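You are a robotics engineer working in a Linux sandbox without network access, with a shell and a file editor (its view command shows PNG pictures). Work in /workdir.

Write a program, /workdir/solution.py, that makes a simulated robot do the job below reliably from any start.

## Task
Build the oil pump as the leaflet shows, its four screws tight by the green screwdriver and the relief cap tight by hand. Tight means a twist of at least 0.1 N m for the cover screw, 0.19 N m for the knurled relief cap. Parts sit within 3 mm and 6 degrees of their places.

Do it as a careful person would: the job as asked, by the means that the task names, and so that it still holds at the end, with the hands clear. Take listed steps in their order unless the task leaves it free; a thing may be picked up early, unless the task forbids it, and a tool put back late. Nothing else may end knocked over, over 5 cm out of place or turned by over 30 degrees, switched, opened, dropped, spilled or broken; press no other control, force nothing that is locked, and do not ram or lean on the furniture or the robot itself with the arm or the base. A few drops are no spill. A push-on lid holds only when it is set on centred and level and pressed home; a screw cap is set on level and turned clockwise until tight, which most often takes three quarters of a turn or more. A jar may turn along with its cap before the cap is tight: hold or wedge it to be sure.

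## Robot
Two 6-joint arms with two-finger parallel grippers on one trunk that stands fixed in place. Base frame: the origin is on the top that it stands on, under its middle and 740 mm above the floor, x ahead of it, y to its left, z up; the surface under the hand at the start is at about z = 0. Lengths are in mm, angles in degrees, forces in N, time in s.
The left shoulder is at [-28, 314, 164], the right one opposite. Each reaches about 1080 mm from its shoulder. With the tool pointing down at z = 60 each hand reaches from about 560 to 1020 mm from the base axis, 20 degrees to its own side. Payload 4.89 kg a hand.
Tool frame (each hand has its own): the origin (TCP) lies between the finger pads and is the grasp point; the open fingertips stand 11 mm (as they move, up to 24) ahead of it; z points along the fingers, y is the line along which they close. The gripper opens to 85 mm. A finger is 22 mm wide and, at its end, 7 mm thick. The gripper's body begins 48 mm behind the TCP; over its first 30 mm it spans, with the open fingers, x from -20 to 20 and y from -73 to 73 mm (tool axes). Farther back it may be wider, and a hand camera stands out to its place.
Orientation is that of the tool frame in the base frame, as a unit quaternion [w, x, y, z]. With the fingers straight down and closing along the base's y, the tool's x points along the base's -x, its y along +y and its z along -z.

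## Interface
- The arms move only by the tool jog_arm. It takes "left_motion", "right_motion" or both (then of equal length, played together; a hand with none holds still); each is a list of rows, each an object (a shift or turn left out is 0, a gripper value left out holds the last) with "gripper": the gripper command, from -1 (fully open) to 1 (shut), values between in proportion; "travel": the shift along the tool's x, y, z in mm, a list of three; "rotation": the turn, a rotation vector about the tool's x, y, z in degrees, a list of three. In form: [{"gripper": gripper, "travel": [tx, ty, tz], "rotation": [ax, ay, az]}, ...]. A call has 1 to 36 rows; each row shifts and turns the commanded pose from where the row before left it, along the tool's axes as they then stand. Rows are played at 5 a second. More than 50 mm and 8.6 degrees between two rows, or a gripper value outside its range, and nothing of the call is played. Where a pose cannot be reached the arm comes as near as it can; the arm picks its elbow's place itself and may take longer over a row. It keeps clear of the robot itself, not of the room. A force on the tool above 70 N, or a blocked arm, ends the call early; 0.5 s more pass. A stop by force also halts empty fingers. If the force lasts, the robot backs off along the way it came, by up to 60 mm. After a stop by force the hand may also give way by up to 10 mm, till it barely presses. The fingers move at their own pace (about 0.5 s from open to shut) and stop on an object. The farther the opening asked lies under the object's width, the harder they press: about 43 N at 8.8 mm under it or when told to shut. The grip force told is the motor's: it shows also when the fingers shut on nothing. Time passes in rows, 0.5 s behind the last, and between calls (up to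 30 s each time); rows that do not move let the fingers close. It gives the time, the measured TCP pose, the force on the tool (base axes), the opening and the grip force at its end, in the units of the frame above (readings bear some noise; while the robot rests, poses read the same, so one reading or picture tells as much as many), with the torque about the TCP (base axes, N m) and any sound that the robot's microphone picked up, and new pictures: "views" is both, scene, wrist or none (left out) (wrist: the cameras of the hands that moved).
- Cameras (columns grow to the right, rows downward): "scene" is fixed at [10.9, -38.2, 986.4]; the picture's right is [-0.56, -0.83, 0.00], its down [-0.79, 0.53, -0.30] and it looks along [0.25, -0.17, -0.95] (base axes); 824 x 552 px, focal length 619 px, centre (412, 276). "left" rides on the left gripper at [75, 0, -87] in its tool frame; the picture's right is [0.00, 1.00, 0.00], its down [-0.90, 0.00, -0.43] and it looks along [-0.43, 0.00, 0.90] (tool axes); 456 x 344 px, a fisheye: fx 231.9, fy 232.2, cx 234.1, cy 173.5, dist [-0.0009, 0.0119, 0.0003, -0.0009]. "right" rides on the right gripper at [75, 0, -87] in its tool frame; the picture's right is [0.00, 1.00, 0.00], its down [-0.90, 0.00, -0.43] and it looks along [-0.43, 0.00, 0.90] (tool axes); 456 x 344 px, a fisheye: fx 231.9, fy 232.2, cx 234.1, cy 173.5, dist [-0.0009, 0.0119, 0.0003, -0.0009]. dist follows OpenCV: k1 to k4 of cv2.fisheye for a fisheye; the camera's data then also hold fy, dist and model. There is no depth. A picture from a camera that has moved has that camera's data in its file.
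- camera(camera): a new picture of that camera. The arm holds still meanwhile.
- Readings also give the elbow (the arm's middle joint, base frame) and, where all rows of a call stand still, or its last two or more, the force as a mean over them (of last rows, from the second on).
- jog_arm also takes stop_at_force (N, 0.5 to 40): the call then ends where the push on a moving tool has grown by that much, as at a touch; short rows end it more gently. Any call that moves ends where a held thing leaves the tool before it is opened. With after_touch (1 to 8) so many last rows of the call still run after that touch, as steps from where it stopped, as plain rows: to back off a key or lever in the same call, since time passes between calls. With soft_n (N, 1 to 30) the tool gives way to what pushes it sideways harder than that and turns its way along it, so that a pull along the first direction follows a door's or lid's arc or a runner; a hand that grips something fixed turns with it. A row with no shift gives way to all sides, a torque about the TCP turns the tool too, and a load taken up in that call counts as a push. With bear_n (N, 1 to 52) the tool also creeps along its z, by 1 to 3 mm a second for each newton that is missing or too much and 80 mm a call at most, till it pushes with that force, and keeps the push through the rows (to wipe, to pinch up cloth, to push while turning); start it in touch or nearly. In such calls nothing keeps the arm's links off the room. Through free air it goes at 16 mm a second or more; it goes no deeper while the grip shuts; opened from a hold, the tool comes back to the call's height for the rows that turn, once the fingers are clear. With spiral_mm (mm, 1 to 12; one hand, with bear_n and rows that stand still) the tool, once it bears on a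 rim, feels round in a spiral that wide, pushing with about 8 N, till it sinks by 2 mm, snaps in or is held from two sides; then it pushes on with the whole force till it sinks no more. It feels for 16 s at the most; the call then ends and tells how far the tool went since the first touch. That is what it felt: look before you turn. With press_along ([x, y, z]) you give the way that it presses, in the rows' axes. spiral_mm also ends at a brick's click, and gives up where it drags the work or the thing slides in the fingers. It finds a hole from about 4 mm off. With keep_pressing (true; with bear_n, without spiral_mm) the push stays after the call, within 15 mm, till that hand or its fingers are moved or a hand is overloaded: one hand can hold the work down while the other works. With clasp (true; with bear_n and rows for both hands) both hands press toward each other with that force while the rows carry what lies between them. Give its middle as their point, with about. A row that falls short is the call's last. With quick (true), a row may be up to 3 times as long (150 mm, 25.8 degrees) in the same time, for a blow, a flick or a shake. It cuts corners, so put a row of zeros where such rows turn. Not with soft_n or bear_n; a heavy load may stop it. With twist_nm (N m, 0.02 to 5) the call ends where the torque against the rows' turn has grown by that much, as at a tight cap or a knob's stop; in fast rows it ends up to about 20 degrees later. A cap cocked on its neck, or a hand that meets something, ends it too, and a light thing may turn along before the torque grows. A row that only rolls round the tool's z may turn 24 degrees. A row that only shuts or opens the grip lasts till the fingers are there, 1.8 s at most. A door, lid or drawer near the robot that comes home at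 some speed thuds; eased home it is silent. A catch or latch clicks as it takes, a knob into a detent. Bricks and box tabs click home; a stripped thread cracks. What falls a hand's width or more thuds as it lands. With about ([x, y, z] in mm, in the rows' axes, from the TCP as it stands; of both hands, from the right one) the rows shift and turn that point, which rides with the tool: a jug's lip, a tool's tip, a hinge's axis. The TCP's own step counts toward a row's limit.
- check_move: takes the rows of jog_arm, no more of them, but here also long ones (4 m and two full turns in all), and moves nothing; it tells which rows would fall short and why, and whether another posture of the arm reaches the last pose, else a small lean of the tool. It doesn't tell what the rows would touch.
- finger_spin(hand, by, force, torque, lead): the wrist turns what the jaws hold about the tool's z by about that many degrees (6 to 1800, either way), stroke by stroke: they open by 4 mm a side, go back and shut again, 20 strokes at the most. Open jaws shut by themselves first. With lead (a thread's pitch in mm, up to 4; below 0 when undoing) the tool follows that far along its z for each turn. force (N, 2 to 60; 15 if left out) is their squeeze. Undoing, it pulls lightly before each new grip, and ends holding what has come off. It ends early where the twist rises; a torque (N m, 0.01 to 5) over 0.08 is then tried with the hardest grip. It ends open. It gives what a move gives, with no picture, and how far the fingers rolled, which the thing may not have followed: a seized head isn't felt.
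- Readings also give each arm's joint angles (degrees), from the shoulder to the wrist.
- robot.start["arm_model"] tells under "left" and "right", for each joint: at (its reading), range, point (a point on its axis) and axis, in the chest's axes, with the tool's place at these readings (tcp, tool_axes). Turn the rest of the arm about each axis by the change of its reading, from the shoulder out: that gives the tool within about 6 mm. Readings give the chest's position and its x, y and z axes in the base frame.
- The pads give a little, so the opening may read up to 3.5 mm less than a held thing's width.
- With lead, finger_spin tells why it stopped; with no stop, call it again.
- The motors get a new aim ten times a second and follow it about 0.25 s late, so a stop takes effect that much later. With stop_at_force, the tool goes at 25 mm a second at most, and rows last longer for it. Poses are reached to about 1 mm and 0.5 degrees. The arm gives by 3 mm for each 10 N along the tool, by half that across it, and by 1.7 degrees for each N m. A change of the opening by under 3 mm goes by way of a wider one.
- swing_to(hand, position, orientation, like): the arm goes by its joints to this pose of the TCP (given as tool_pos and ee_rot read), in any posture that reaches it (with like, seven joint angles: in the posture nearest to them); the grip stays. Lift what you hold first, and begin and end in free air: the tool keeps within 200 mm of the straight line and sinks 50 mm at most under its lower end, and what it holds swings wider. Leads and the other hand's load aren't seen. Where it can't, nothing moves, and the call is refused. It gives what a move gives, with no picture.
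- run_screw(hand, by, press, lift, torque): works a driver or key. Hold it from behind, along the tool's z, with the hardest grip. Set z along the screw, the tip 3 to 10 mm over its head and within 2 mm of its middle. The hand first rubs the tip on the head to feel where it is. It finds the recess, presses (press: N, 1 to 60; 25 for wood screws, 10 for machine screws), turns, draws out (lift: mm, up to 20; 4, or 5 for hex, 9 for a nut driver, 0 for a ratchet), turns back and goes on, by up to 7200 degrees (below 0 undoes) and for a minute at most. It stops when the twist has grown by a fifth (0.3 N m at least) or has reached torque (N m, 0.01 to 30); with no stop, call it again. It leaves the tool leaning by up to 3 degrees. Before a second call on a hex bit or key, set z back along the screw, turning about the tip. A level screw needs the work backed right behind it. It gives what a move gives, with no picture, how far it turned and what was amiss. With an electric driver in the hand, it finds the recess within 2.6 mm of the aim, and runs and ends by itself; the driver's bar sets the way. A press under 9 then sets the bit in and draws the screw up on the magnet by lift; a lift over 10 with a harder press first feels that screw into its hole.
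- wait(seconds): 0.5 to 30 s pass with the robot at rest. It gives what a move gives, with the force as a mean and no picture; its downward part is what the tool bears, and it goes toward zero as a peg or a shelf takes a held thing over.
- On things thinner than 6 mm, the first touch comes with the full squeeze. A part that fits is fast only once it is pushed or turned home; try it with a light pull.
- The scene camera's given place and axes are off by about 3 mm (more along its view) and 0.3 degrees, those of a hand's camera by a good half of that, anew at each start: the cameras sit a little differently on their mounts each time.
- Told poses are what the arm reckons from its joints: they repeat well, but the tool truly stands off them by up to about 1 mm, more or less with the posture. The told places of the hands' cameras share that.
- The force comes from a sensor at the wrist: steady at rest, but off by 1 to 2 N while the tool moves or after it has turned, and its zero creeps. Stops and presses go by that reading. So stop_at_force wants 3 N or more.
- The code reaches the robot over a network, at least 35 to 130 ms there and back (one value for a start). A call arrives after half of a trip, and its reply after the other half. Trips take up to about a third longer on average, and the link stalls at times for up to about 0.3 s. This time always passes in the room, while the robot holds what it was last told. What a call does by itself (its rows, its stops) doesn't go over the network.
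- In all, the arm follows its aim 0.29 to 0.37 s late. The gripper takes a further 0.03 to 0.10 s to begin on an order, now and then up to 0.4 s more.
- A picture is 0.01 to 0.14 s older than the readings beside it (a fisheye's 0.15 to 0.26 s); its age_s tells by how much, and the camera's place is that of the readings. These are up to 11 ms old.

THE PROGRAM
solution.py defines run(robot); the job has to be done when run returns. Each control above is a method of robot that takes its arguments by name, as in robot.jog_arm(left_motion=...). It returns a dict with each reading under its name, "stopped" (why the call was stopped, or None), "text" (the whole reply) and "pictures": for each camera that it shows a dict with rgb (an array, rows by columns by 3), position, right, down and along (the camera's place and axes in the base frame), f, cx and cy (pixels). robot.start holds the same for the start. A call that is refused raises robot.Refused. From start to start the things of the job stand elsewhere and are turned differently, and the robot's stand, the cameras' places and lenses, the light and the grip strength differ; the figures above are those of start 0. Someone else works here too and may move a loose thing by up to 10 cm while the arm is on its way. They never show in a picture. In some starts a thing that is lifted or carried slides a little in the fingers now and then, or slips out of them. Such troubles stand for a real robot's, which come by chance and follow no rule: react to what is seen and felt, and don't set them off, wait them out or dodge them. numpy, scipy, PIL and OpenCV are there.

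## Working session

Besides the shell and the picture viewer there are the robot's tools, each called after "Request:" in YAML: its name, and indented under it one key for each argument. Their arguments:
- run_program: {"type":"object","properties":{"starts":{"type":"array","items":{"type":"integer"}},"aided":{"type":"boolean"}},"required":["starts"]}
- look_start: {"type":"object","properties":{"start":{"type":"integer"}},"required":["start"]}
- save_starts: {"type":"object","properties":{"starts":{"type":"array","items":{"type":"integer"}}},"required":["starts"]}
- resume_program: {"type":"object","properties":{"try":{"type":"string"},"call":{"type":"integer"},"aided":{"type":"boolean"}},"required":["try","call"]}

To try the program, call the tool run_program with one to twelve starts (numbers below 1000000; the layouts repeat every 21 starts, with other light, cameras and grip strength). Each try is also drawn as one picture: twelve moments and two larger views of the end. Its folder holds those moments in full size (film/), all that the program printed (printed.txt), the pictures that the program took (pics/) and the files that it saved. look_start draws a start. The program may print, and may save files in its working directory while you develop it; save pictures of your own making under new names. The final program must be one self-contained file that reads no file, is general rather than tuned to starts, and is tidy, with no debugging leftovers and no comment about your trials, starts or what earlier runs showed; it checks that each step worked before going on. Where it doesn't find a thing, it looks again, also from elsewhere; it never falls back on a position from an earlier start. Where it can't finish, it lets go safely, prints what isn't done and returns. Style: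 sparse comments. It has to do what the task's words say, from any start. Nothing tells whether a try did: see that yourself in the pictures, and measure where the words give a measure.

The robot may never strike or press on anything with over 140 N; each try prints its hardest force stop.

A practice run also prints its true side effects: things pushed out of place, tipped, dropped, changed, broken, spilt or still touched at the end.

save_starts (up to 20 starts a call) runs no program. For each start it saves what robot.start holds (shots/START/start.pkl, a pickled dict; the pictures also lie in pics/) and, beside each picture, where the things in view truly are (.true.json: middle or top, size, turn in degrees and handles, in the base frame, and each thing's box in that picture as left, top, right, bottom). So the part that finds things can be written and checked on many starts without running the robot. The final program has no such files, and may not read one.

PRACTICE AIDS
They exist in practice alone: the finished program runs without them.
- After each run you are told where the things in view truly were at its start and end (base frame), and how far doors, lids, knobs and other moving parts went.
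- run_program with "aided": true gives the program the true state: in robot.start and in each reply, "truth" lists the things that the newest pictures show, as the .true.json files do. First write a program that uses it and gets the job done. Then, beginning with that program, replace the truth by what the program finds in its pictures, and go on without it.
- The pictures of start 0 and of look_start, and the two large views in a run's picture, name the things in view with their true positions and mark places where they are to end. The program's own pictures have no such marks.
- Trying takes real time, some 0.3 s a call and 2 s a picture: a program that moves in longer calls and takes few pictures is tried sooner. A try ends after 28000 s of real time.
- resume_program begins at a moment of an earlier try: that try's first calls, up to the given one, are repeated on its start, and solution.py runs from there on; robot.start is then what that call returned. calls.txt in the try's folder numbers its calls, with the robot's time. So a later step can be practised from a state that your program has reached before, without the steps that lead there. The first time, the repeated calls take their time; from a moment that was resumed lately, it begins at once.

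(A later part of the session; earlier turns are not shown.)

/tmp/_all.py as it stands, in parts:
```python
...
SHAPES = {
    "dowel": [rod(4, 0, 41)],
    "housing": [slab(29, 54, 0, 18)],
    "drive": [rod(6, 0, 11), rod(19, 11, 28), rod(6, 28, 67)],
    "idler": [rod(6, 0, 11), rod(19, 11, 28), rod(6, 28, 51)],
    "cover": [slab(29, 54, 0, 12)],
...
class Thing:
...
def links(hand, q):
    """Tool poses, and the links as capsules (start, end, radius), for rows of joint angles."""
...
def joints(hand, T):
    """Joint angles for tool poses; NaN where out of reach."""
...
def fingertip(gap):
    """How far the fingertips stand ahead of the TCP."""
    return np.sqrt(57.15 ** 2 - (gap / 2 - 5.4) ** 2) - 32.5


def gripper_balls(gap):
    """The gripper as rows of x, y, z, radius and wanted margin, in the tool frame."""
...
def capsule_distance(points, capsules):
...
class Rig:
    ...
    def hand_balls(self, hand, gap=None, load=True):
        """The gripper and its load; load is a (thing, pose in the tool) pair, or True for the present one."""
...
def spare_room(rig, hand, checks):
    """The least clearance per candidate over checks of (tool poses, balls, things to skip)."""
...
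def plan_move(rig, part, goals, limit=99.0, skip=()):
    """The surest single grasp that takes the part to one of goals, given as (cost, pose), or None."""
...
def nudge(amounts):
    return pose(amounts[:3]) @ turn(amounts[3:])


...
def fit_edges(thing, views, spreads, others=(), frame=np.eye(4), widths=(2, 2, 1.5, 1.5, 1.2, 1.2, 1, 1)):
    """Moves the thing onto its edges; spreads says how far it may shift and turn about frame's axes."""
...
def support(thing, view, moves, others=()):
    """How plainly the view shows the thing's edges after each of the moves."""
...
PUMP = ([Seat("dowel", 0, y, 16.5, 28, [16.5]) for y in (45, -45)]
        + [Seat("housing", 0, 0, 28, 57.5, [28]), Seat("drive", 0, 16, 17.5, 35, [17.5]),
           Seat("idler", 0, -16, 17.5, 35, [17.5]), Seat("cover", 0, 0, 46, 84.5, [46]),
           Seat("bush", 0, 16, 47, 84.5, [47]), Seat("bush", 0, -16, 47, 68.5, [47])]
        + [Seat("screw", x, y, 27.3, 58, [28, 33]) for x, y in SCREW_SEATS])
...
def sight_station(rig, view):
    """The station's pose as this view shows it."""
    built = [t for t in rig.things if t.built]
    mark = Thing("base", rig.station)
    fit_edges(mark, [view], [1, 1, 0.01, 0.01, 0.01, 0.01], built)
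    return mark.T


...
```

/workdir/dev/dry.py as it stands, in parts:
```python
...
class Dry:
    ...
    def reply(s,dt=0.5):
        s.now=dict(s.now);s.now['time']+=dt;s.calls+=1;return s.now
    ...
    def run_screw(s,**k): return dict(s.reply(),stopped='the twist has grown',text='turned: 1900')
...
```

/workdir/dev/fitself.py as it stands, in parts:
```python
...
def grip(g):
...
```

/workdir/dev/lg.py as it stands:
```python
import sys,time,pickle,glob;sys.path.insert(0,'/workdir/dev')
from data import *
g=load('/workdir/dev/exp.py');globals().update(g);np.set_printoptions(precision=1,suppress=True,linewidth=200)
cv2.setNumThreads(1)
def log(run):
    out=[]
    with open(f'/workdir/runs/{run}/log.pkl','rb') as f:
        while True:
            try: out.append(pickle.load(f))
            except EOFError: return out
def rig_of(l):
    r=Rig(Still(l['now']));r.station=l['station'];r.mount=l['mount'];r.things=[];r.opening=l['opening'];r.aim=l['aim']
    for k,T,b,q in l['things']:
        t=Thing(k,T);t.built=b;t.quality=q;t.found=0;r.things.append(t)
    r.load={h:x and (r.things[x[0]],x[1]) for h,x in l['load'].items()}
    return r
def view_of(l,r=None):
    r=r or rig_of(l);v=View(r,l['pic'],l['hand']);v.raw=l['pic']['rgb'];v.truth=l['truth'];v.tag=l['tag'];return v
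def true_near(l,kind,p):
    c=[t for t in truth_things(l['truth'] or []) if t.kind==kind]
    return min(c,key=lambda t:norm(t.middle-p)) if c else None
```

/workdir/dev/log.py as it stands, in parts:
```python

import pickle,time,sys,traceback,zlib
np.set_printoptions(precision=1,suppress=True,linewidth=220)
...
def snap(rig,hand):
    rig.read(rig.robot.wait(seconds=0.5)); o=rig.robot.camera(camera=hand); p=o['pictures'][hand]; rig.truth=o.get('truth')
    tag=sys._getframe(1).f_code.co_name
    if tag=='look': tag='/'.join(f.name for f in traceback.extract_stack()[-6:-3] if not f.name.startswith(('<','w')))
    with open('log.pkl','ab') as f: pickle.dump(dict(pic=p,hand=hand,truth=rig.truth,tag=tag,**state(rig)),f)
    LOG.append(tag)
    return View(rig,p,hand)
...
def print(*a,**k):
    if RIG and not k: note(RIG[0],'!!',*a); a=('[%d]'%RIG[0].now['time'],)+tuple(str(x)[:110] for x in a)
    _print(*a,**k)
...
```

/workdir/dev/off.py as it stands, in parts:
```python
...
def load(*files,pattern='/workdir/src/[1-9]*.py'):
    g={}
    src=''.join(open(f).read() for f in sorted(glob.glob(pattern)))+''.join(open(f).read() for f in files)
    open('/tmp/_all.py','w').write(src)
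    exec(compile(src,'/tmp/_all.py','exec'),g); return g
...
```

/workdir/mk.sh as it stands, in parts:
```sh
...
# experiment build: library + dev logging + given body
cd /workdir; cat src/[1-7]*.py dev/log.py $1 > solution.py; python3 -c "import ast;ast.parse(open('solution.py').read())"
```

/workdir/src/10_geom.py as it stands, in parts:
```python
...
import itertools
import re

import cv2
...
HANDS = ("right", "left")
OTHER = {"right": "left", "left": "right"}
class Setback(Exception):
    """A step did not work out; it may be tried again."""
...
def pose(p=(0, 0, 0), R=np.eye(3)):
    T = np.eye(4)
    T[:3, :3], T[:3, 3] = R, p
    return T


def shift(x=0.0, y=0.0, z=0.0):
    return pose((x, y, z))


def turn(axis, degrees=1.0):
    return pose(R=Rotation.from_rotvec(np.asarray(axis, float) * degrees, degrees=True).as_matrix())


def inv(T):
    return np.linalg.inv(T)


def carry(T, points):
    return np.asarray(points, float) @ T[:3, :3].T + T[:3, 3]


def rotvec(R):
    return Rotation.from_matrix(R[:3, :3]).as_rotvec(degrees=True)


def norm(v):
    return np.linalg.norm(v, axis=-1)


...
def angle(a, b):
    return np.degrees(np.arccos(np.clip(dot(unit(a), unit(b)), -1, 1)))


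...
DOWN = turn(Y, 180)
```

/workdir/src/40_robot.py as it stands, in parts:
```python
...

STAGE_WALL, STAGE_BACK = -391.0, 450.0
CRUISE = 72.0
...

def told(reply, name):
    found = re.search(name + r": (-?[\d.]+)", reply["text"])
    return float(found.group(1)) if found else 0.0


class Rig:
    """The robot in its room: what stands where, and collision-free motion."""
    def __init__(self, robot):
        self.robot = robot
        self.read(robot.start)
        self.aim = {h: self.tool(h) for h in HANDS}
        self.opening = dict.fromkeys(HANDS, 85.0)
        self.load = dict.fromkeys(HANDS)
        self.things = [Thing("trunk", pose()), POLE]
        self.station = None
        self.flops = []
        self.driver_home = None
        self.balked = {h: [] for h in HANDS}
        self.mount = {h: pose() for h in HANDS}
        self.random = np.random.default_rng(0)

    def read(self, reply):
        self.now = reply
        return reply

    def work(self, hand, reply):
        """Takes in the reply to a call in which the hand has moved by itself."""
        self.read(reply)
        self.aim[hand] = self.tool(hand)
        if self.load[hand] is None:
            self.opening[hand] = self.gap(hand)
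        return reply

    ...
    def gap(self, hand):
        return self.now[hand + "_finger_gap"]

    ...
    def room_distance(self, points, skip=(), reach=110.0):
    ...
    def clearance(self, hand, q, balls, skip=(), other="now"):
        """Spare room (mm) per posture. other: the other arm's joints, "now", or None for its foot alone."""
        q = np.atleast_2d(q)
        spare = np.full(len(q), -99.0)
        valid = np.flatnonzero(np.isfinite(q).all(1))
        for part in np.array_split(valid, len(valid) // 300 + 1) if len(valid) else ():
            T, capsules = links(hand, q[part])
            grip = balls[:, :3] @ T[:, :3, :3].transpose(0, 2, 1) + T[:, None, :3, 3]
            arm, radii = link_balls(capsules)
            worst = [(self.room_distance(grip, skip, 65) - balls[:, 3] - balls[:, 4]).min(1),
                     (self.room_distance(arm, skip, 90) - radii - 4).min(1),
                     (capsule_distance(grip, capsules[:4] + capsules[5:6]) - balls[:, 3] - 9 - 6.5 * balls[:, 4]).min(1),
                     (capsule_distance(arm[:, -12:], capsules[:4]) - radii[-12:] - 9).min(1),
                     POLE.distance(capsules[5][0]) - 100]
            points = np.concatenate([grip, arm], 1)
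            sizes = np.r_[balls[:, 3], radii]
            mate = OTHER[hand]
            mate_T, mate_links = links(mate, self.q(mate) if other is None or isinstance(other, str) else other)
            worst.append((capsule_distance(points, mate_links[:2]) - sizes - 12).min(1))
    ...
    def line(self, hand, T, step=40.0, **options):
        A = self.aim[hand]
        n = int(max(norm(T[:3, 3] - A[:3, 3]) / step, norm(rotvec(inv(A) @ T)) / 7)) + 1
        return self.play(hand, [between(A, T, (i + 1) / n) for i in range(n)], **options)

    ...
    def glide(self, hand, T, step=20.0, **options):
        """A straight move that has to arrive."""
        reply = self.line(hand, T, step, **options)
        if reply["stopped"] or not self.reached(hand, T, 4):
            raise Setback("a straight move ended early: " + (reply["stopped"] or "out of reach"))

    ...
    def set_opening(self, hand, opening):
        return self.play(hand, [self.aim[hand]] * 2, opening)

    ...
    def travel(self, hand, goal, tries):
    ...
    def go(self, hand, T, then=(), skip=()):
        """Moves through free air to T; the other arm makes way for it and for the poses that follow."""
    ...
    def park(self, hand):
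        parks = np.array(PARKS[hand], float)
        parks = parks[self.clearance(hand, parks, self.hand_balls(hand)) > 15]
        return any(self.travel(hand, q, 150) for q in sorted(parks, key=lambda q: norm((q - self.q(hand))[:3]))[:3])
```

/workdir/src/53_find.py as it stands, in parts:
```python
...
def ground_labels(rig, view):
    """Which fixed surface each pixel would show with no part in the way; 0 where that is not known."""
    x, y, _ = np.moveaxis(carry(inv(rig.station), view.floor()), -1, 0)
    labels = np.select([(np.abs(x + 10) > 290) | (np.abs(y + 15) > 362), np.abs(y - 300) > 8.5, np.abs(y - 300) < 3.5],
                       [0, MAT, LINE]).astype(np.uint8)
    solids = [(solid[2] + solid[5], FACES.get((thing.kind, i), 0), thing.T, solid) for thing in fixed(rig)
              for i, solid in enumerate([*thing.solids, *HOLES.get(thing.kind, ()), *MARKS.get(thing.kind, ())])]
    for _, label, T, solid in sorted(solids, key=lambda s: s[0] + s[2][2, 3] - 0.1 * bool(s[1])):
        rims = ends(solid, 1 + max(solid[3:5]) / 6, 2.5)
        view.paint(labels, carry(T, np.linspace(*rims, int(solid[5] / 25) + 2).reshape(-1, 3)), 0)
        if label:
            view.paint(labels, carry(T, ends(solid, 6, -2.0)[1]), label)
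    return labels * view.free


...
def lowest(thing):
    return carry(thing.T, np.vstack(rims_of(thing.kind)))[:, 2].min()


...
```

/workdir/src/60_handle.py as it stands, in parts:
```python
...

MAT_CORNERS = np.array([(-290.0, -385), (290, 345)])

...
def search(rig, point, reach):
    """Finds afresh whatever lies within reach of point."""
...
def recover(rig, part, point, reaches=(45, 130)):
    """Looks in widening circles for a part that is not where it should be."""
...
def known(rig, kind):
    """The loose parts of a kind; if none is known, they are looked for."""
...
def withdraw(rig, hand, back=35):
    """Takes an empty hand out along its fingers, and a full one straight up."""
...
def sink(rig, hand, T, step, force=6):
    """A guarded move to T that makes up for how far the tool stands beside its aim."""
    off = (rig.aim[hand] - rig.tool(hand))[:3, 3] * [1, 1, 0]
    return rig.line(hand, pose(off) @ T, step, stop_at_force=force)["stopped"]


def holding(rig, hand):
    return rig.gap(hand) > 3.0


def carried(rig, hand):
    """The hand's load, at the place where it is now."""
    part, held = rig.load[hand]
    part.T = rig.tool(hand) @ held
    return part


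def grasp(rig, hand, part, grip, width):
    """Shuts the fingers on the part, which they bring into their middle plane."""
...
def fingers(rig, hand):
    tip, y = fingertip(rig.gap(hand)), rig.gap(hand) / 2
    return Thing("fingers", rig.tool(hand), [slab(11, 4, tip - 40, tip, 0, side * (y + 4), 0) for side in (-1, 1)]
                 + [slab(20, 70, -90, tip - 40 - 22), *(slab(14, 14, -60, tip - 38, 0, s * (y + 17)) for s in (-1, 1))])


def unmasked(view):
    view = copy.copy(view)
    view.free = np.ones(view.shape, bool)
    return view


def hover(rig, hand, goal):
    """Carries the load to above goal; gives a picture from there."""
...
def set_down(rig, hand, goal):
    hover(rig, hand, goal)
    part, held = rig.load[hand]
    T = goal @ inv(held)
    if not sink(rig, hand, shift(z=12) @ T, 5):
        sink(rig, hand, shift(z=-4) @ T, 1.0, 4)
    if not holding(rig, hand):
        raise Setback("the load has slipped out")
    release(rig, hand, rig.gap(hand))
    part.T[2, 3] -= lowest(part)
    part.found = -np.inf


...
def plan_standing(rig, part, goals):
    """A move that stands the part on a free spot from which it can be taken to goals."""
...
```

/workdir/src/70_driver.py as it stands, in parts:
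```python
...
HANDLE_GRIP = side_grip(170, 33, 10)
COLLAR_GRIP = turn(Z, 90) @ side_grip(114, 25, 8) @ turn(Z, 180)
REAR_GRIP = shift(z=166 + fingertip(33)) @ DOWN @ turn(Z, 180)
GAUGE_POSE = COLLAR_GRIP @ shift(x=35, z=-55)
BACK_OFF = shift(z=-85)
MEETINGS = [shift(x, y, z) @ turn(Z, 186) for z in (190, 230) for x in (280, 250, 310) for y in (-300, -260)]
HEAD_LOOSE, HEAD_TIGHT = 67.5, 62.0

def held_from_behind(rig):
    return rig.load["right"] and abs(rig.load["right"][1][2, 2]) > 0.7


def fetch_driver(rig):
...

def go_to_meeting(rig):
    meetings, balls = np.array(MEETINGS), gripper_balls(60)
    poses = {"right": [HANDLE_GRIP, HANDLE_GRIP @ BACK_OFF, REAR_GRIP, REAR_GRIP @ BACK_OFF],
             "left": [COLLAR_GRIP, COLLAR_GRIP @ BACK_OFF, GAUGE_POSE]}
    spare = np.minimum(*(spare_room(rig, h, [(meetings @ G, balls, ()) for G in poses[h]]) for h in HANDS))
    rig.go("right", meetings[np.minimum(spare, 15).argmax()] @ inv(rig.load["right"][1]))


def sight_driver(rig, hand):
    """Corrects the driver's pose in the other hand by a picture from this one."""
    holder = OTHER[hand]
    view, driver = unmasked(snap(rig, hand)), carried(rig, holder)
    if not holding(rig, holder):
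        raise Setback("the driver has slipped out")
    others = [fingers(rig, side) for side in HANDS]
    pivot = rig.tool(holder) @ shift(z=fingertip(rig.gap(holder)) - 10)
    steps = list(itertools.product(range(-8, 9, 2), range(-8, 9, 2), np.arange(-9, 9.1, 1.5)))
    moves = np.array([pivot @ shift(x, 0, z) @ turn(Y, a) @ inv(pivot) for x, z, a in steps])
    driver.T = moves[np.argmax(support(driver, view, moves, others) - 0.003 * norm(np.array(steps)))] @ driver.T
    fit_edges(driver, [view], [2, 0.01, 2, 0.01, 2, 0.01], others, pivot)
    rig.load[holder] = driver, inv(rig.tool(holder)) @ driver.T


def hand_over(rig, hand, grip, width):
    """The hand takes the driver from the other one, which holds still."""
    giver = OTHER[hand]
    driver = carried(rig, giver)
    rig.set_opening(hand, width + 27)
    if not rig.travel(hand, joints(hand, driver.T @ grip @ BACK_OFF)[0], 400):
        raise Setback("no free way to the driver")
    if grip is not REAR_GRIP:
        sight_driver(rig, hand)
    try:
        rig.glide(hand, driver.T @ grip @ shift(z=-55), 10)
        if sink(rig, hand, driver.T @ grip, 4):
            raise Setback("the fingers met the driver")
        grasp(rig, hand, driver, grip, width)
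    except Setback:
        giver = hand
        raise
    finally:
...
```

View /workdir/v/handle.png

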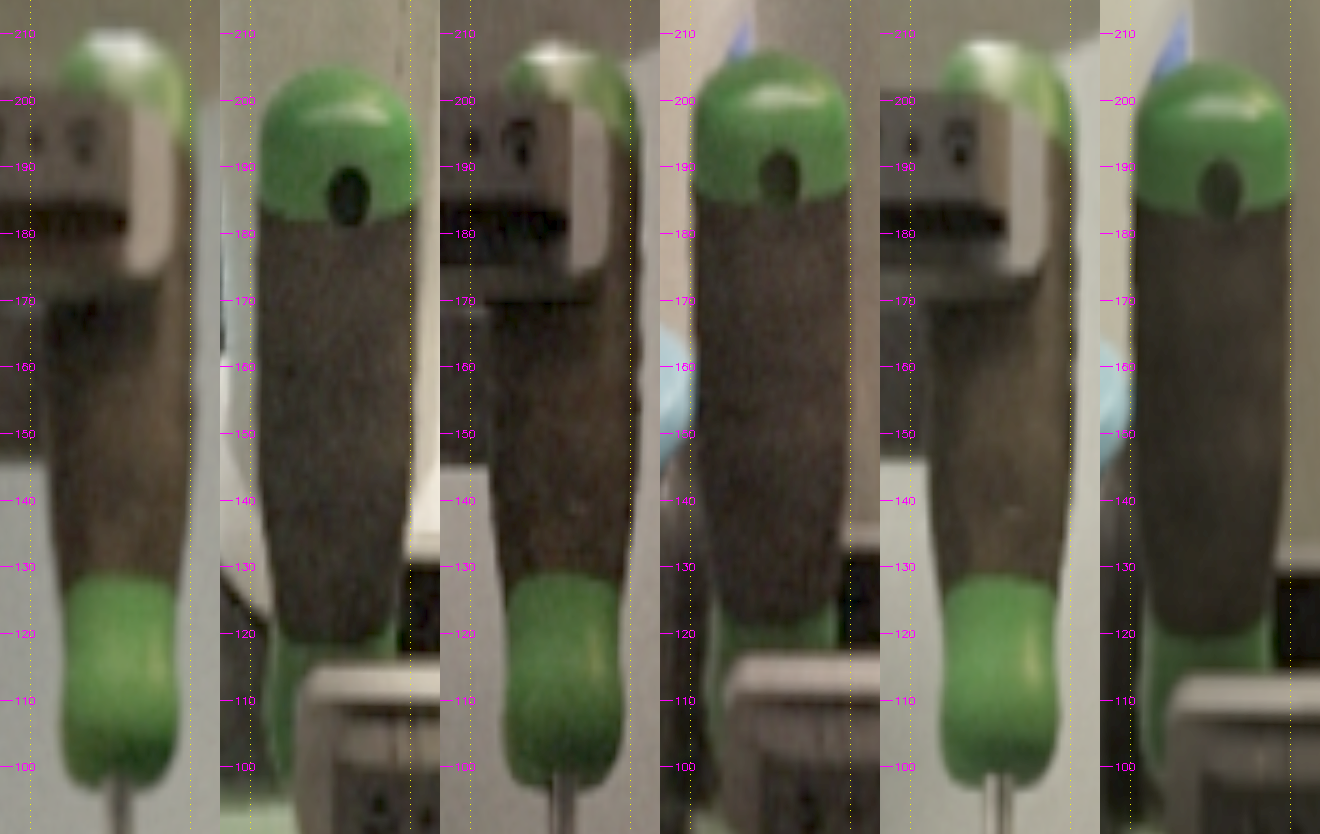

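```bash
cd /workdir; rm -rf /tmp/src_bak2; cp -r src /tmp/src_bak2; python3 - <<'E'
import re
def sub(f,a,b,n=1):
    s=open(f).read(); assert s.count(a)>=1,(f,a); open(f,'w').write(s.replace(a,b) if n==0 else s.replace(a,b,n))
sub('src/40_robot.py','STAGE_WALL, STAGE_BACK = -391.0, 450.0','STAGE_WALL, STAGE_BACK = -391.0, 425.0')
sub('src/40_robot.py','(self.room_distance(arm, skip, 90) - radii - 4).min(1)','(self.room_distance(arm, skip, 100) - radii - 12).min(1)')
sub('src/40_robot.py','        self.driver_home = None\n','        self.driver_home = None\n        self.meeting = None\n')
sub('src/53_find.py','(np.abs(y + 15) > 362)','(y < -377) | (y > 480)')
sub('src/60_handle.py','MAT_CORNERS = np.array([(-290.0, -385), (290, 345)])','MAT_CORNERS = np.array([(-290.0, -385), (290, 420)])')
s=open('src/70_driver.py').read()
i=s.index('def go_to_meeting');
s=s[:i]+'''def go_to_meeting(rig):
    """Holds the driver upright, with the right hand, where both hands can get at it."""
    meetings, balls = np.array(MEETINGS), gripper_balls(60)
    poses = {"right": [HANDLE_GRIP, HANDLE_GRIP @ BACK_OFF, REAR_GRIP, REAR_GRIP @ BACK_OFF],
             "left": [COLLAR_GRIP, COLLAR_GRIP @ BACK_OFF, GAUGE_POSE]}
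    spare = np.minimum(*(spare_room(rig, h, [(meetings @ G, balls, ()) for G in poses[h]]) for h in HANDS))
    rig.meeting = meetings[np.minimum(spare, 15).argmax()]
    rig.go("right", rig.meeting @ inv(rig.load["right"][1]))


def sight_driver(rig, hand):
    """Corrects the driver's pose in the other hand by a picture from this one."""
    holder = OTHER[hand]
    view, driver = unmasked(snap(rig, hand)), carried(rig, holder)
    if not holding(rig, holder):
        raise Setback("the driver has slipped out")
    others = [fingers(rig, side) for side in HANDS]
    pivot = rig.tool(holder) @ shift(z=fingertip(rig.gap(holder)) - 12)
    steps = list(itertools.product(range(-8, 9, 2), range(-12, 13, 2), np.arange(-9, 9.1, 1)))
    moves = np.array([pivot @ shift(x, 0, z) @ turn(Y, a) @ inv(pivot) for x, z, a in steps])
    driver.T = moves[np.argmax(support(driver, view, moves, others) - 0.003 * norm(np.array(steps)))] @ driver.T
    fit_edges(driver, [view], [2, 0.01, 2, 0.01, 2, 0.01], others, pivot)
    rig.load[holder] = driver, inv(rig.tool(holder)) @ driver.T


def face_driver(rig, hand, grip, opening):
    """Brings an empty hand to where it can go in for that grip, while the other one holds still."""
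    T = carried(rig, OTHER[hand]).T @ grip @ BACK_OFF
    rig.set_opening(hand, opening)
    if norm((T - rig.tool(hand))[:3, 3]) < 70 and norm(rotvec(inv(T) @ rig.tool(hand))) < 15:
        rig.glide(hand, T)
    elif not rig.travel(hand, joints(hand, T)[0], 400):
        raise Setback("no free way to the driver")
    if grip is not REAR_GRIP:
        sight_driver(rig, hand)


def hand_over(rig, hand, grip, width):
    """The hand takes the driver from the other one."""
    giver = OTHER[hand]
    face_driver(rig, hand, grip, width + 27)
    driver = rig.load[giver][0]
    try:
        rig.glide(hand, driver.T @ grip @ shift(z=-65), 10)
        if sink(rig, hand, driver.T @ grip, 4):
            raise Setback("the fingers met the driver")
        grasp(rig, hand, driver, grip, width)
    except Setback:
        giver = hand
        raise
    finally:
        rig.load[giver] = None
        rig.set_opening(giver, 60)
        rig.line(giver, rig.aim[giver] @ BACK_OFF, 15)
    rig.glide(hand, rig.meeting @ inv(rig.load[hand][1]), 10)


def gauge_tip(rig):
    """Measures how the driver sits in the right hand, turning it before the left camera; tells if it sits true."""
    face_driver(rig, "left", COLLAR_GRIP, 85)
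    driver, held = rig.load["right"]
    rig.glide("left", driver.T @ GAUGE_POSE)
    facing, shots = rig.aim["right"], []
    start = facing @ turn(Z, -rig.q("right")[5])
    for roll in (-135, -45, 45, 135):
        rig.glide("right", start @ turn(Z, roll))
        shots.append((unmasked(snap(rig, "left")), rig.tool("right")))
    rig.glide("right", facing)
    shaft = Thing("driver", pose(), SHAPES["driver"][:3])
    for width in (5, 4, 3, 2, 2, 2):
        fits = []
        for view, tool in shots:
            shaft.T = tool @ held
            fit_edges(shaft, [view], [3, 3, 3, 2, 2, 0.01], frame=shaft.T, widths=(width, width, 2, 1.5, 1.2, 1))
            off = inv(held) @ inv(tool) @ shaft.T
            fits.append([*off[:3, 3], *rotvec(off)])
        held = held @ nudge(np.mean(fits, 0) * [1.5, 1.5, 1, 1.5, 1.5, 0])
    rig.load["right"] = driver, held
    tip = (REAR_GRIP @ held)[:3, 3]
    return norm(tip[:2]) < 3.5 and abs(tip[2]) < 6


def wield_driver(rig):
    """Gets the driver into the right hand, held true from behind, and learns where its tip is."""
    if not any(rig.load.values()):
        fetch_driver(rig)
    if rig.load["right"]:
        go_to_meeting(rig)
    true = held_from_behind(rig) and gauge_tip(rig)
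    for _ in range(2):
        if not true:
            if rig.load["right"]:
                hand_over(rig, "left", COLLAR_GRIP, 25)
            hand_over(rig, "right", REAR_GRIP, 33)
            true = gauge_tip(rig)
    rig.park("left")


def return_driver(rig):
    if held_from_behind(rig):
        go_to_meeting(rig)
        hand_over(rig, "left", COLLAR_GRIP, 25)
    if rig.load["left"]:
        hand_over(rig, "right", HANDLE_GRIP, 33)
        sight_driver(rig, "left")
        rig.park("left")
    if not rig.load["right"]:
        fetch_driver(rig)
    set_down(rig, "right", rig.driver_home)
    driver, home = known(rig, "driver")[0], Thing("driver", rig.driver_home)
    return norm(driver.middle - home.middle) < 30 and angle(driver.axis, home.axis) < 18


def screwing_pose(rig, tip):
    """The most upright tool pose that puts the driver's tip there and leaves the arm room to turn and sway."""
    def leaning(lean):
        return np.array([turn(Z, a) @ turn(Y, lean) @ turn(Z, -a) for a in range(0, 360, 30 if lean else 360)])

    rolls = np.array([turn(Z, a) @ DOWN @ pose(-rig.load["right"][1][:3, 3]) for a in range(0, 360, 20)])
    options = []
    for lean in (0, 1.5, 2.5, 3.5, 4.5):
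        for L in leaning(lean):
            q = joints("right", pose(tip) @ L @ leaning(1.5)[::2, None] @ rolls)
            spare = np.sort(rig.clearance("right", q, gripper_balls(33), other=None).reshape(-1, len(rolls)))[:, 2].min()
            options.append((min(spare, 3) - lean + 0.01 * spare, L))
        if max(worth for worth, _ in options) >= 3 - lean:
            break
    tools = pose(tip) @ max(options, key=lambda option: option[0])[1] @ rolls
    return tools[np.nan_to_num(np.abs(joints("right", tools)[:, 5] + 10), nan=999).argmin()]


def tighten_screw(rig, x, y, attempt):
    def tip():
        return carry(inv(station), carried(rig, "right").T[:3, 3]) - [x, y, 0]

    wield_driver(rig)
    head = np.array([x, y, HEAD_LOOSE])
    T = screwing_pose(rig, carry(rig.station, head))
    station = sight_station(rig, hover(rig, "right", T @ rig.load["right"][1]))
    aside = carry(turn(Z, 120 * attempt), 1.0 * X) * (attempt > 1)
    T = pose(carry(station, head) - carry(rig.station, head) + aside) @ T
    if not sink(rig, "right", shift(z=12) @ T, 4):
        sink(rig, "right", shift(z=-10) @ T, 1.2, 4)
    stopped = "the bit has missed the head"
    if HEAD_TIGHT - 2.5 < tip()[2] < HEAD_LOOSE + 6:
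        rig.line("right", shift(z=tip()[2] - HEAD_LOOSE + 6) @ T, 3)
        for _ in range(6):
            stopped = rig.work("right", rig.robot.run_screw(hand="right", by=3600, press=10, lift=4, torque=0.25))["stopped"]
            if stopped or norm(tip()[:2]) > 7:
                break
    home = abs(tip()[2] - HEAD_TIGHT) < 2.2 and norm(tip()[:2]) < 8
    withdraw(rig, "right")
    if not (home and "twist" in (stopped or "")):
        raise Setback("the screw is not known to be tight: " + (stopped or "the driver has shifted"))
    return True
'''
s=s.replace('shift(z=166 + fingertip(33))','shift(z=148 + fingertip(33))').replace('for x in (280, 250, 310)','for x in (280, 250, 220, 310)').replace('HEAD_LOOSE, HEAD_TIGHT = 67.5, 62.0','HEAD_LOOSE, HEAD_TIGHT = 67.5, 61.7')
open('src/70_driver.py','w').write(s)
sub('src/40_robot.py','''def told(reply, name):
    found = re.search(name + r": (-?[\\d.]+)", reply["text"])
    return float(found.group(1)) if found else 0.0


''','')
sub('src/10_geom.py','import re\n','')
sub('dev/log.py','import pickle,','import re,pickle,')
sub('src/60_handle.py','''    part.T[2, 3] -= lowest(part)
    part.found = -np.inf
''','''    recover(rig, part, part.middle, (max(45, 0.6 * part.radius), 130))
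''')
E
cat dev/t_plan.py; cat > /tmp/a5.py <<'E'
import sys;sys.path.insert(0,'/workdir/dev')
from lg import *
for run,i,kind in (('027_start8',55,'idler'),('027_start6',45,'drive'),('027_start3',47,'drive')):
    r=rig_of(log(run)[i]);r.load={h:None for h in HANDS}
    p=[t for t in r.things if t.kind==kind][0];seat=[s for s in PUMP if s.kind==kind][0]
    goals=[(0,r.station@shift(seat.x,seat.y,seat.z))]
    t0=time.time();m=plan_move(r,p,goals,10);d=plan_standing(r,p,goals)
    print(run,angle(p.axis,Z),m and (m.cost,m.hand,angle(m.grip[:3,2],-Z)),d and (d.cost,d.hand,angle(d.grip[:3,2],-Z),d.goal[:3,3]),time.time()-t0)
E
OMP_NUM_THREADS=1 python3 /tmp/a5.py
```

```text
import sys;sys.path.insert(0,'/workdir/dev')
from vt import *
A={**{n:(300,-187) for n in (0,1,3,6,7,9,10,11,13,15,19)},**{n:(300,-487) for n in(2,4,5,17)},8:(300,-587),**ST}
SEQ=[('dowel',(0,45,16.5),16.5),('dowel',(0,-45,16.5),16.5),('housing',(0,0,28),30),('drive',(0,16,17.5),17.5),('idler',(0,-16,17.5),17.5),('cover',(0,0,46),47.5),('bush',(0,16,47),47),('bush',(0,-16,47),47)]+[('screw',(*xy,27.3),28) for xy in SCREW_SEATS]+[('piston',(0,-92,22),46),('spring',(0,-92,44),44),('cap',(0,-92,44.5),44.5)]
def scene(n):
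    f=Fake(n);r=Rig(f);r.station=shift(*A[n])
    r.things+=[Thing(k,r.station) for k in('base','gear rack','pin rack','neighbour')]
    L=LEAF.get(n,(321,-20));r.things+=[Thing('leaflet',r.station@shift(L[0]-96.5,L[1])@LEAN),Thing('leaflet',r.station@shift(227.5,525)@LEAN)]
    if n in SETS: r.things+=[Thing(k,shift(*(A[n]-cal[n][0][:2,3]))@T) for k,T in pickle.load(open(f'/workdir/v/found{n}.pkl','rb'))]
    else:
        r.things+=truth_things(f.start['truth'])
        if not any(t.kind=='driver' for t in r.things): r.things.append(Thing('driver',r.station@shift(140,-340,3)@turn(Z,90)@turn(Y,86.5)))
    return r
if __name__=='__main__':
  for n in map(int,sys.argv[1:]):
    r=scene(n);out=[];t0=time.time()
    for kind,xyz,rel in SEQ:
        c=[t for t in loose(r) if t.kind==kind]
        if not c: continue
        ms=[(plan_move(r,t,[r.station@shift(*xyz[:2],rel)]),t) for t in c]
        m,t=min(ms,key=lambda m:m[0].cost if m[0] else 999)
        if m is None or m.cost>2.6 : out.append('%s%s %s'%(kind,'' if upright(t) else '(%d)'%angle(t.axis,Z),'NONE' if m is None else '%s c%.1f w%d/%d p%d'%(m.hand[0],m.cost,m.width,m.opening,angle(m.place[1][:3,2],-Z))))
        t.T=r.station@shift(*xyz);t.built=True
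    print(n,round(time.time()-t0),out,flush=True)
027_start8 90.00001648564447 (np.float64(10.384102094246177), 'right', np.float64(77.0)) (np.float64(11.944224582764443), 'right', np.float64(77.0), array([ 169.8, -706.8,    0. ])) 2.453394889831543
027_start6 107.99999364376396 (np.float64(6.710629020682939), 'right', np.float64(48.00000000000001)) (np.float64(8.30401933016506), 'right', np.float64(48.00000000000001), array([409.8,  52.6,   0. ])) 3.639495372772217
027_start3 108.00002335539615 (np.float64(8.062863873097127), 'right', np.float64(48.00000000000001)) (np.float64(9.35434493847961), 'right', np.float64(48.00000000000001), array([130.7, -27.4,   0. ])) 3.2429699897766113
```

```bash
cd /workdir; grep -h RETURNED runs/027*/trace.txt; grep -h -B3 RETURNED runs/027_start3/trace.txt | cut -c1-200; python3 - <<'E'
import re,glob,numpy as np
out=[]
for f in glob.glob('/workdir/runs/027*/trace.txt'):
    last=None
    for l in open(f):
        m=re.search(r'TAKE (\w+).* to \[(.*?)\]',l)
        if m: kind=m.group(1);goal=np.array(m.group(2).split(),float)
        m=re.search(r'(sink|bear .*?) \[(.*?)\]',l)
        if m and 'tool' not in l.split('[')[1]:
            try: last=np.array(m.group(2).split(),float)
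            except: pass
        if 'DONE' in l: out.append((round(np.linalg.norm((last-goal)[:2]),1),kind,f.split('/')[-2]))
print(sorted(out)[::-1][:14],len(out))
E
sed -n '/TAKE housing/,$p' runs/027_start16/trace.txt | head -14 | cut -c1-200
```

```text
[2388 p89 c699] RETURNED True
[2185 p91 c707] RETURNED True
[2150 p88 c690]   hover driver gap 32.0 true-belief [  3.4 -13.3   2.3] tilt 10
[2158 p88 c692]   sink [ 176.6 -347.7    6.9] row 15: touch
[2185 p91 c707] searched [ 153.6 -248.5   14.5] 60 [('driver', [160.0, -258.0, 15.0], 86, 0.66)]
[2185 p91 c707] RETURNED True
[(np.float64(14.7), 'housing', '027_start0'), (np.float64(5.2), 'screw', '027_start13'), (np.float64(3.9), 'idler', '027_start8'), (np.float64(2.0), 'screw', '027_start4'), (np.float64(1.9), 'screw', '027_start7'), (np.float64(1.9), 'screw', '027_start3'), (np.float64(1.5), 'screw', '027_start4'), (np.float64(1.4), 'screw', '027_start18'), (np.float64(1.2), 'screw', '027_start7'), (np.float64(1.2), 'screw', '027_start18'), (np.float64(1.1), 'screw', '027_start7'), (np.float64(1.1), 'screw', '027_start14'), (np.float64(1.1), 'dowel', '027_start4'), (np.float64(1.1), 'cover', '027_start2')] 109
[382 p41 c184] TAKE housing [137.4 114.6   9.6] tilt 0 left cost 2.5 w58/74 pitch 12 to [ 0.  0. 28.] 0
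[394 p42 c189]   there True true-belief [ 0.6 -0.1  0. ] tilt 0
[400 p42 c192]   gap 58.0 off [-0.1  0.   0. ]
[410 p43 c198]   hover housing gap 58.0 true-belief [0.5 0.2 0.6] tilt 1
[410 p43 c198]   station [-0.1  0.1 -0. ]
[420 p43 c201]   sink [-0.5  0.3 44.4] 
[421 p43 c202]   bear (11,) {} [-0.5  0.3 44.4] 
[423 p43 c203]   bear (11,) {'twist': 1.5} [-0.5  0.3 44.4] 
[435 p43 c204]   bear (11,) {'spiral_mm': 3} [-0.5  0.3 44.4] 
[448 p43 c205]   bear (11,) {'spiral_mm': 6} [-0.5  0.3 44.4] 
[448 p43 c205] !! setback: the housing does not go in
[474 p44 c214]   hover housing gap 58.0 true-belief [ 0.2 -0.1  0.5] tilt 0
[486 p44 c216]   sink [-190.2  220.7   29.8] 
[491 p44 c220] TAKE housing [-190.1  220.7    9.8] tilt 0 left cost 2.5 w58/74 pitch 12 to [ 0.  0. 28.] 0
```

```bash
cd /workdir; cat > /tmp/a6.py <<'E'
import sys;sys.path.insert(0,'/workdir/dev')
from lg import *
L=log('027_start16')
for i in (42,43,45,46):
    l=L[i];r=rig_of(l);print(i,l['tag'],l['now']['time'],'L',r.q('left'),'R',r.q('right'),r.tool('left')[:3,3])
    print('  ',l['now']['text'].replace('\n',' | ')[-300:])
    if r.load['left']:
      for dz in (0,-30,-50,-60,-70,-80,-100):
        q=joints('left',shift(z=dz)@r.tool('left'));T,c=links('left',q);T2,c2=links('right',r.q('right'))
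        d=np.array([[min(capsule_distance(np.linspace(a[0],b[0],30)[None],[cc])[0])-rr for cc in c2] for a,b,rr in c]);k=np.unravel_index(d.argmin(),d.shape)
        gb=r.hand_balls('left');g=(capsule_distance(carry(T[0],gb[:,:3])[None],c2)[0]-gb[:,3]).min()
        print('   ',dz,carry(inv(r.station),(T[0]@r.load['left'][1])[:3,3]),q[0],'link',k,round(d.min()),'grip',round(g),r.clearance('left',q,gb))
E
OMP_NUM_THREADS=1 python3 /tmp/a6.py
```

```text
42 hover 410.1 L [ 68.7  62.2  30.7 103.9  85.9 -21.1] R [-29.9 -22.3  95.3  73.3  90.    0.2] [ 250.3 -484.5  125.1]
   13] | right_ft_torque: [-0.06, 0.04, 0.01] | right_finger_gap: 0.0 | right_gripper_force: 28.6 | right_joint angles: [-29.9, -22.3, 0.0, 95.3, 73.3, 90.0, 0.2] | right_elbow: [-75.9, -334.1, 557.0] | chest position: [-0.0, 0.1, 164.0] | chest axes: [[1.0, 0.0, 0.0], [0.0, 1.0, 0.0], [0.0, 0.0, 1.0]]
    0 [ -0.1   0.1 100.3] [ 68.7  62.1  30.8 104.   85.9 -21.1] link (np.int64(7), np.int64(3)) 58 grip 66 [37.6]
    -30 [-0.1  0.1 70.3] [ 68.7  62.7  34.  107.8  85.9 -21.1] link (np.int64(7), np.int64(3)) 46 grip 61 [13.4]
    -50 [-0.1  0.1 50.3] [ 68.7  63.4  35.6 110.2  85.9 -21.1] link (np.int64(7), np.int64(3)) 39 grip 61 [4.9]
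    -60 [-0.1  0.2 40.3] [ 68.7  63.8  36.4 111.3  85.9 -21.1] link (np.int64(7), np.int64(3)) 35 grip 61 [3.3]
    -70 [-0.1  0.2 30.3] [ 68.7  64.2  37.  112.3  85.9 -21.1] link (np.int64(7), np.int64(3)) 31 grip 60 [-2.4]
    -80 [-0.1  0.2 20.3] [ 68.7  64.6  37.6 113.4  85.9 -21.1] link (np.int64(7), np.int64(3)) 27 grip 58 [-2.]
    -100 [-0.1  0.2  0.3] [ 68.7  65.6  38.6 115.4  85.9 -21.1] link (np.int64(7), np.int64(2)) 16 grip 54 [-4.4]
43 hover 474.4 L [  76.3   35.3   74.3   99.2   83.7 -149.3] R [-135.5  -22.2   95.1   72.8   89.8   -0.5] [  62.9 -269.   124.4]
   | right_ft_torque: [-0.24, -0.03, -0.04] | right_finger_gap: 0.0 | right_gripper_force: 28.7 | right_joint angles: [-135.5, -22.2, 0.0, 95.1, 72.8, 89.8, -0.5] | right_elbow: [180.0, -312.0, 558.0] | chest position: [-0.0, 0.1, 164.0] | chest axes: [[1.0, 0.0, 0.0], [0.0, 1.0, 0.0], [0.0, 0.0, 1.0]]
    0 [-189.8  220.2   99.3] [  76.2   35.4   74.2   99.1   83.6 -149.3] link (np.int64(8), np.int64(1)) 58 grip 24 [12.5]
    -30 [-189.8  220.2   69.3] [  76.2   36.9   76.4  102.8   83.6 -149.3] link (np.int64(8), np.int64(1)) 44 grip 22 [9.7]
    -50 [-189.8  220.2   49.3] [  76.2   38.    77.6  105.2   83.6 -149.3] link (np.int64(8), np.int64(1)) 37 grip 22 [9.6]
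    -60 [-189.8  220.2   39.3] [  76.2   38.6   78.2  106.3   83.6 -149.3] link (np.int64(8), np.int64(1)) 34 grip 22 [9.6]
    -70 [-189.8  220.2   29.3] [  76.2   39.3   78.7  107.5   83.6 -149.3] link (np.int64(8), np.int64(1)) 32 grip 22 [9.6]
    -80 [-189.8  220.2   19.3] [  76.2   39.9   79.2  108.7   83.6 -149.3] link (np.int64(8), np.int64(1)) 31 grip 19 [7.1]
    -100 [-189.8  220.2   -0.7] [  76.2   41.3   80.1  110.9   83.6 -149.3] link (np.int64(8), np.int64(1)) 29 grip 14 [-0.8]
45 hover 536.6 L [ 68.6  61.7  31.8 104.8  85.6 -21. ] R [-30.1 -22.1  95.   73.   89.9   0.3] [ 250.4 -483.8  124.9]
   .98] | right_ft_torque: [-0.06, 0.01, 0.0] | right_finger_gap: 0.0 | right_gripper_force: 28.9 | right_joint angles: [-30.1, -22.1, 0.0, 95.0, 73.0, 89.9, 0.3] | right_elbow: [-74.9, -334.0, 558.0] | chest position: [-0.0, 0.1, 164.0] | chest axes: [[1.0, 0.0, 0.0], [0.0, 1.0, 0.0], [0.0, 0.0, 1.0]]
    0 [-0.1  0.6 99.8] [ 68.6  61.7  31.8 104.8  85.6 -21. ] link (np.int64(7), np.int64(3)) 56 grip 65 [36.1]
    -30 [-0.1  0.6 69.8] [ 68.6  62.4  34.9 108.6  85.6 -21. ] link (np.int64(7), np.int64(3)) 45 grip 60 [13.1]
    -50 [-0.1  0.6 49.8] [ 68.6  63.   36.5 110.9  85.6 -21. ] link (np.int64(7), np.int64(3)) 37 grip 60 [4.4]
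    -60 [-0.1  0.6 39.8] [ 68.6  63.4  37.2 112.   85.6 -21. ] link (np.int64(7), np.int64(3)) 34 grip 61 [2.8]
    -70 [-0.1  0.7 29.8] [ 68.6  63.9  37.8 113.1  85.6 -21. ] link (np.int64(7), np.int64(3)) 30 grip 60 [-2.1]
    -80 [-0.1  0.7 19.8] [ 68.6  64.3  38.4 114.1  85.6 -21. ] link (np.int64(7), np.int64(3)) 26 grip 58 [-1.7]
    -100 [-0.1  0.7 -0.2] [ 68.6  65.3  39.4 116.1  85.6 -21. ] link (np.int64(7), np.int64(2)) 14 grip 54 [-5.8]
46 hover 602.8 L [  76.3   35.3   74.    98.8   83.5 -149.5] R [-135.1  -22.    94.9   72.8   90.    -0.4] [  62.7 -269.2  126.6]
   | right_ft_torque: [-0.34, -0.09, -0.07] | right_finger_gap: 0.0 | right_gripper_force: 28.7 | right_joint angles: [-135.1, -22.0, 0.0, 94.9, 72.8, 90.0, -0.4] | right_elbow: [177.9, -312.8, 558.0] | chest position: [-0.0, 0.1, 164.0] | chest axes: [[1.0, 0.0, 0.0], [0.0, 1.0, 0.0], [0.0, 0.0, 1.0]]
    0 [-190.3  220.1  101.4] [  76.2   35.3   73.9   98.7   83.5 -149.5] link (np.int64(8), np.int64(1)) 59 grip 25 [12.8]
    -30 [-190.3  220.1   71.4] [  76.2   36.8   76.1  102.4   83.5 -149.5] link (np.int64(8), np.int64(1)) 44 grip 21 [9.5]
    -50 [-190.3  220.1   51.4] [  76.2   38.    77.4  104.8   83.5 -149.5] link (np.int64(8), np.int64(1)) 37 grip 21 [9.3]
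    -60 [-190.3  220.1   41.4] [  76.2   38.6   77.9  106.    83.5 -149.5] link (np.int64(8), np.int64(1)) 34 grip 21 [9.3]
    -70 [-190.3  220.1   31.4] [  76.2   39.2   78.5  107.1   83.5 -149.5] link (np.int64(8), np.int64(1)) 32 grip 21 [9.3]
    -80 [-190.3  220.1   21.4] [  76.2   39.8   79.   108.3   83.5 -149.5] link (np.int64(8), np.int64(1)) 31 grip 20 [7.5]
    -100 [-190.3  220.1    1.4] [  76.2   41.2   79.9  110.5   83.5 -149.5] link (np.int64(8), np.int64(1)) 29 grip 14 [1.1]
```

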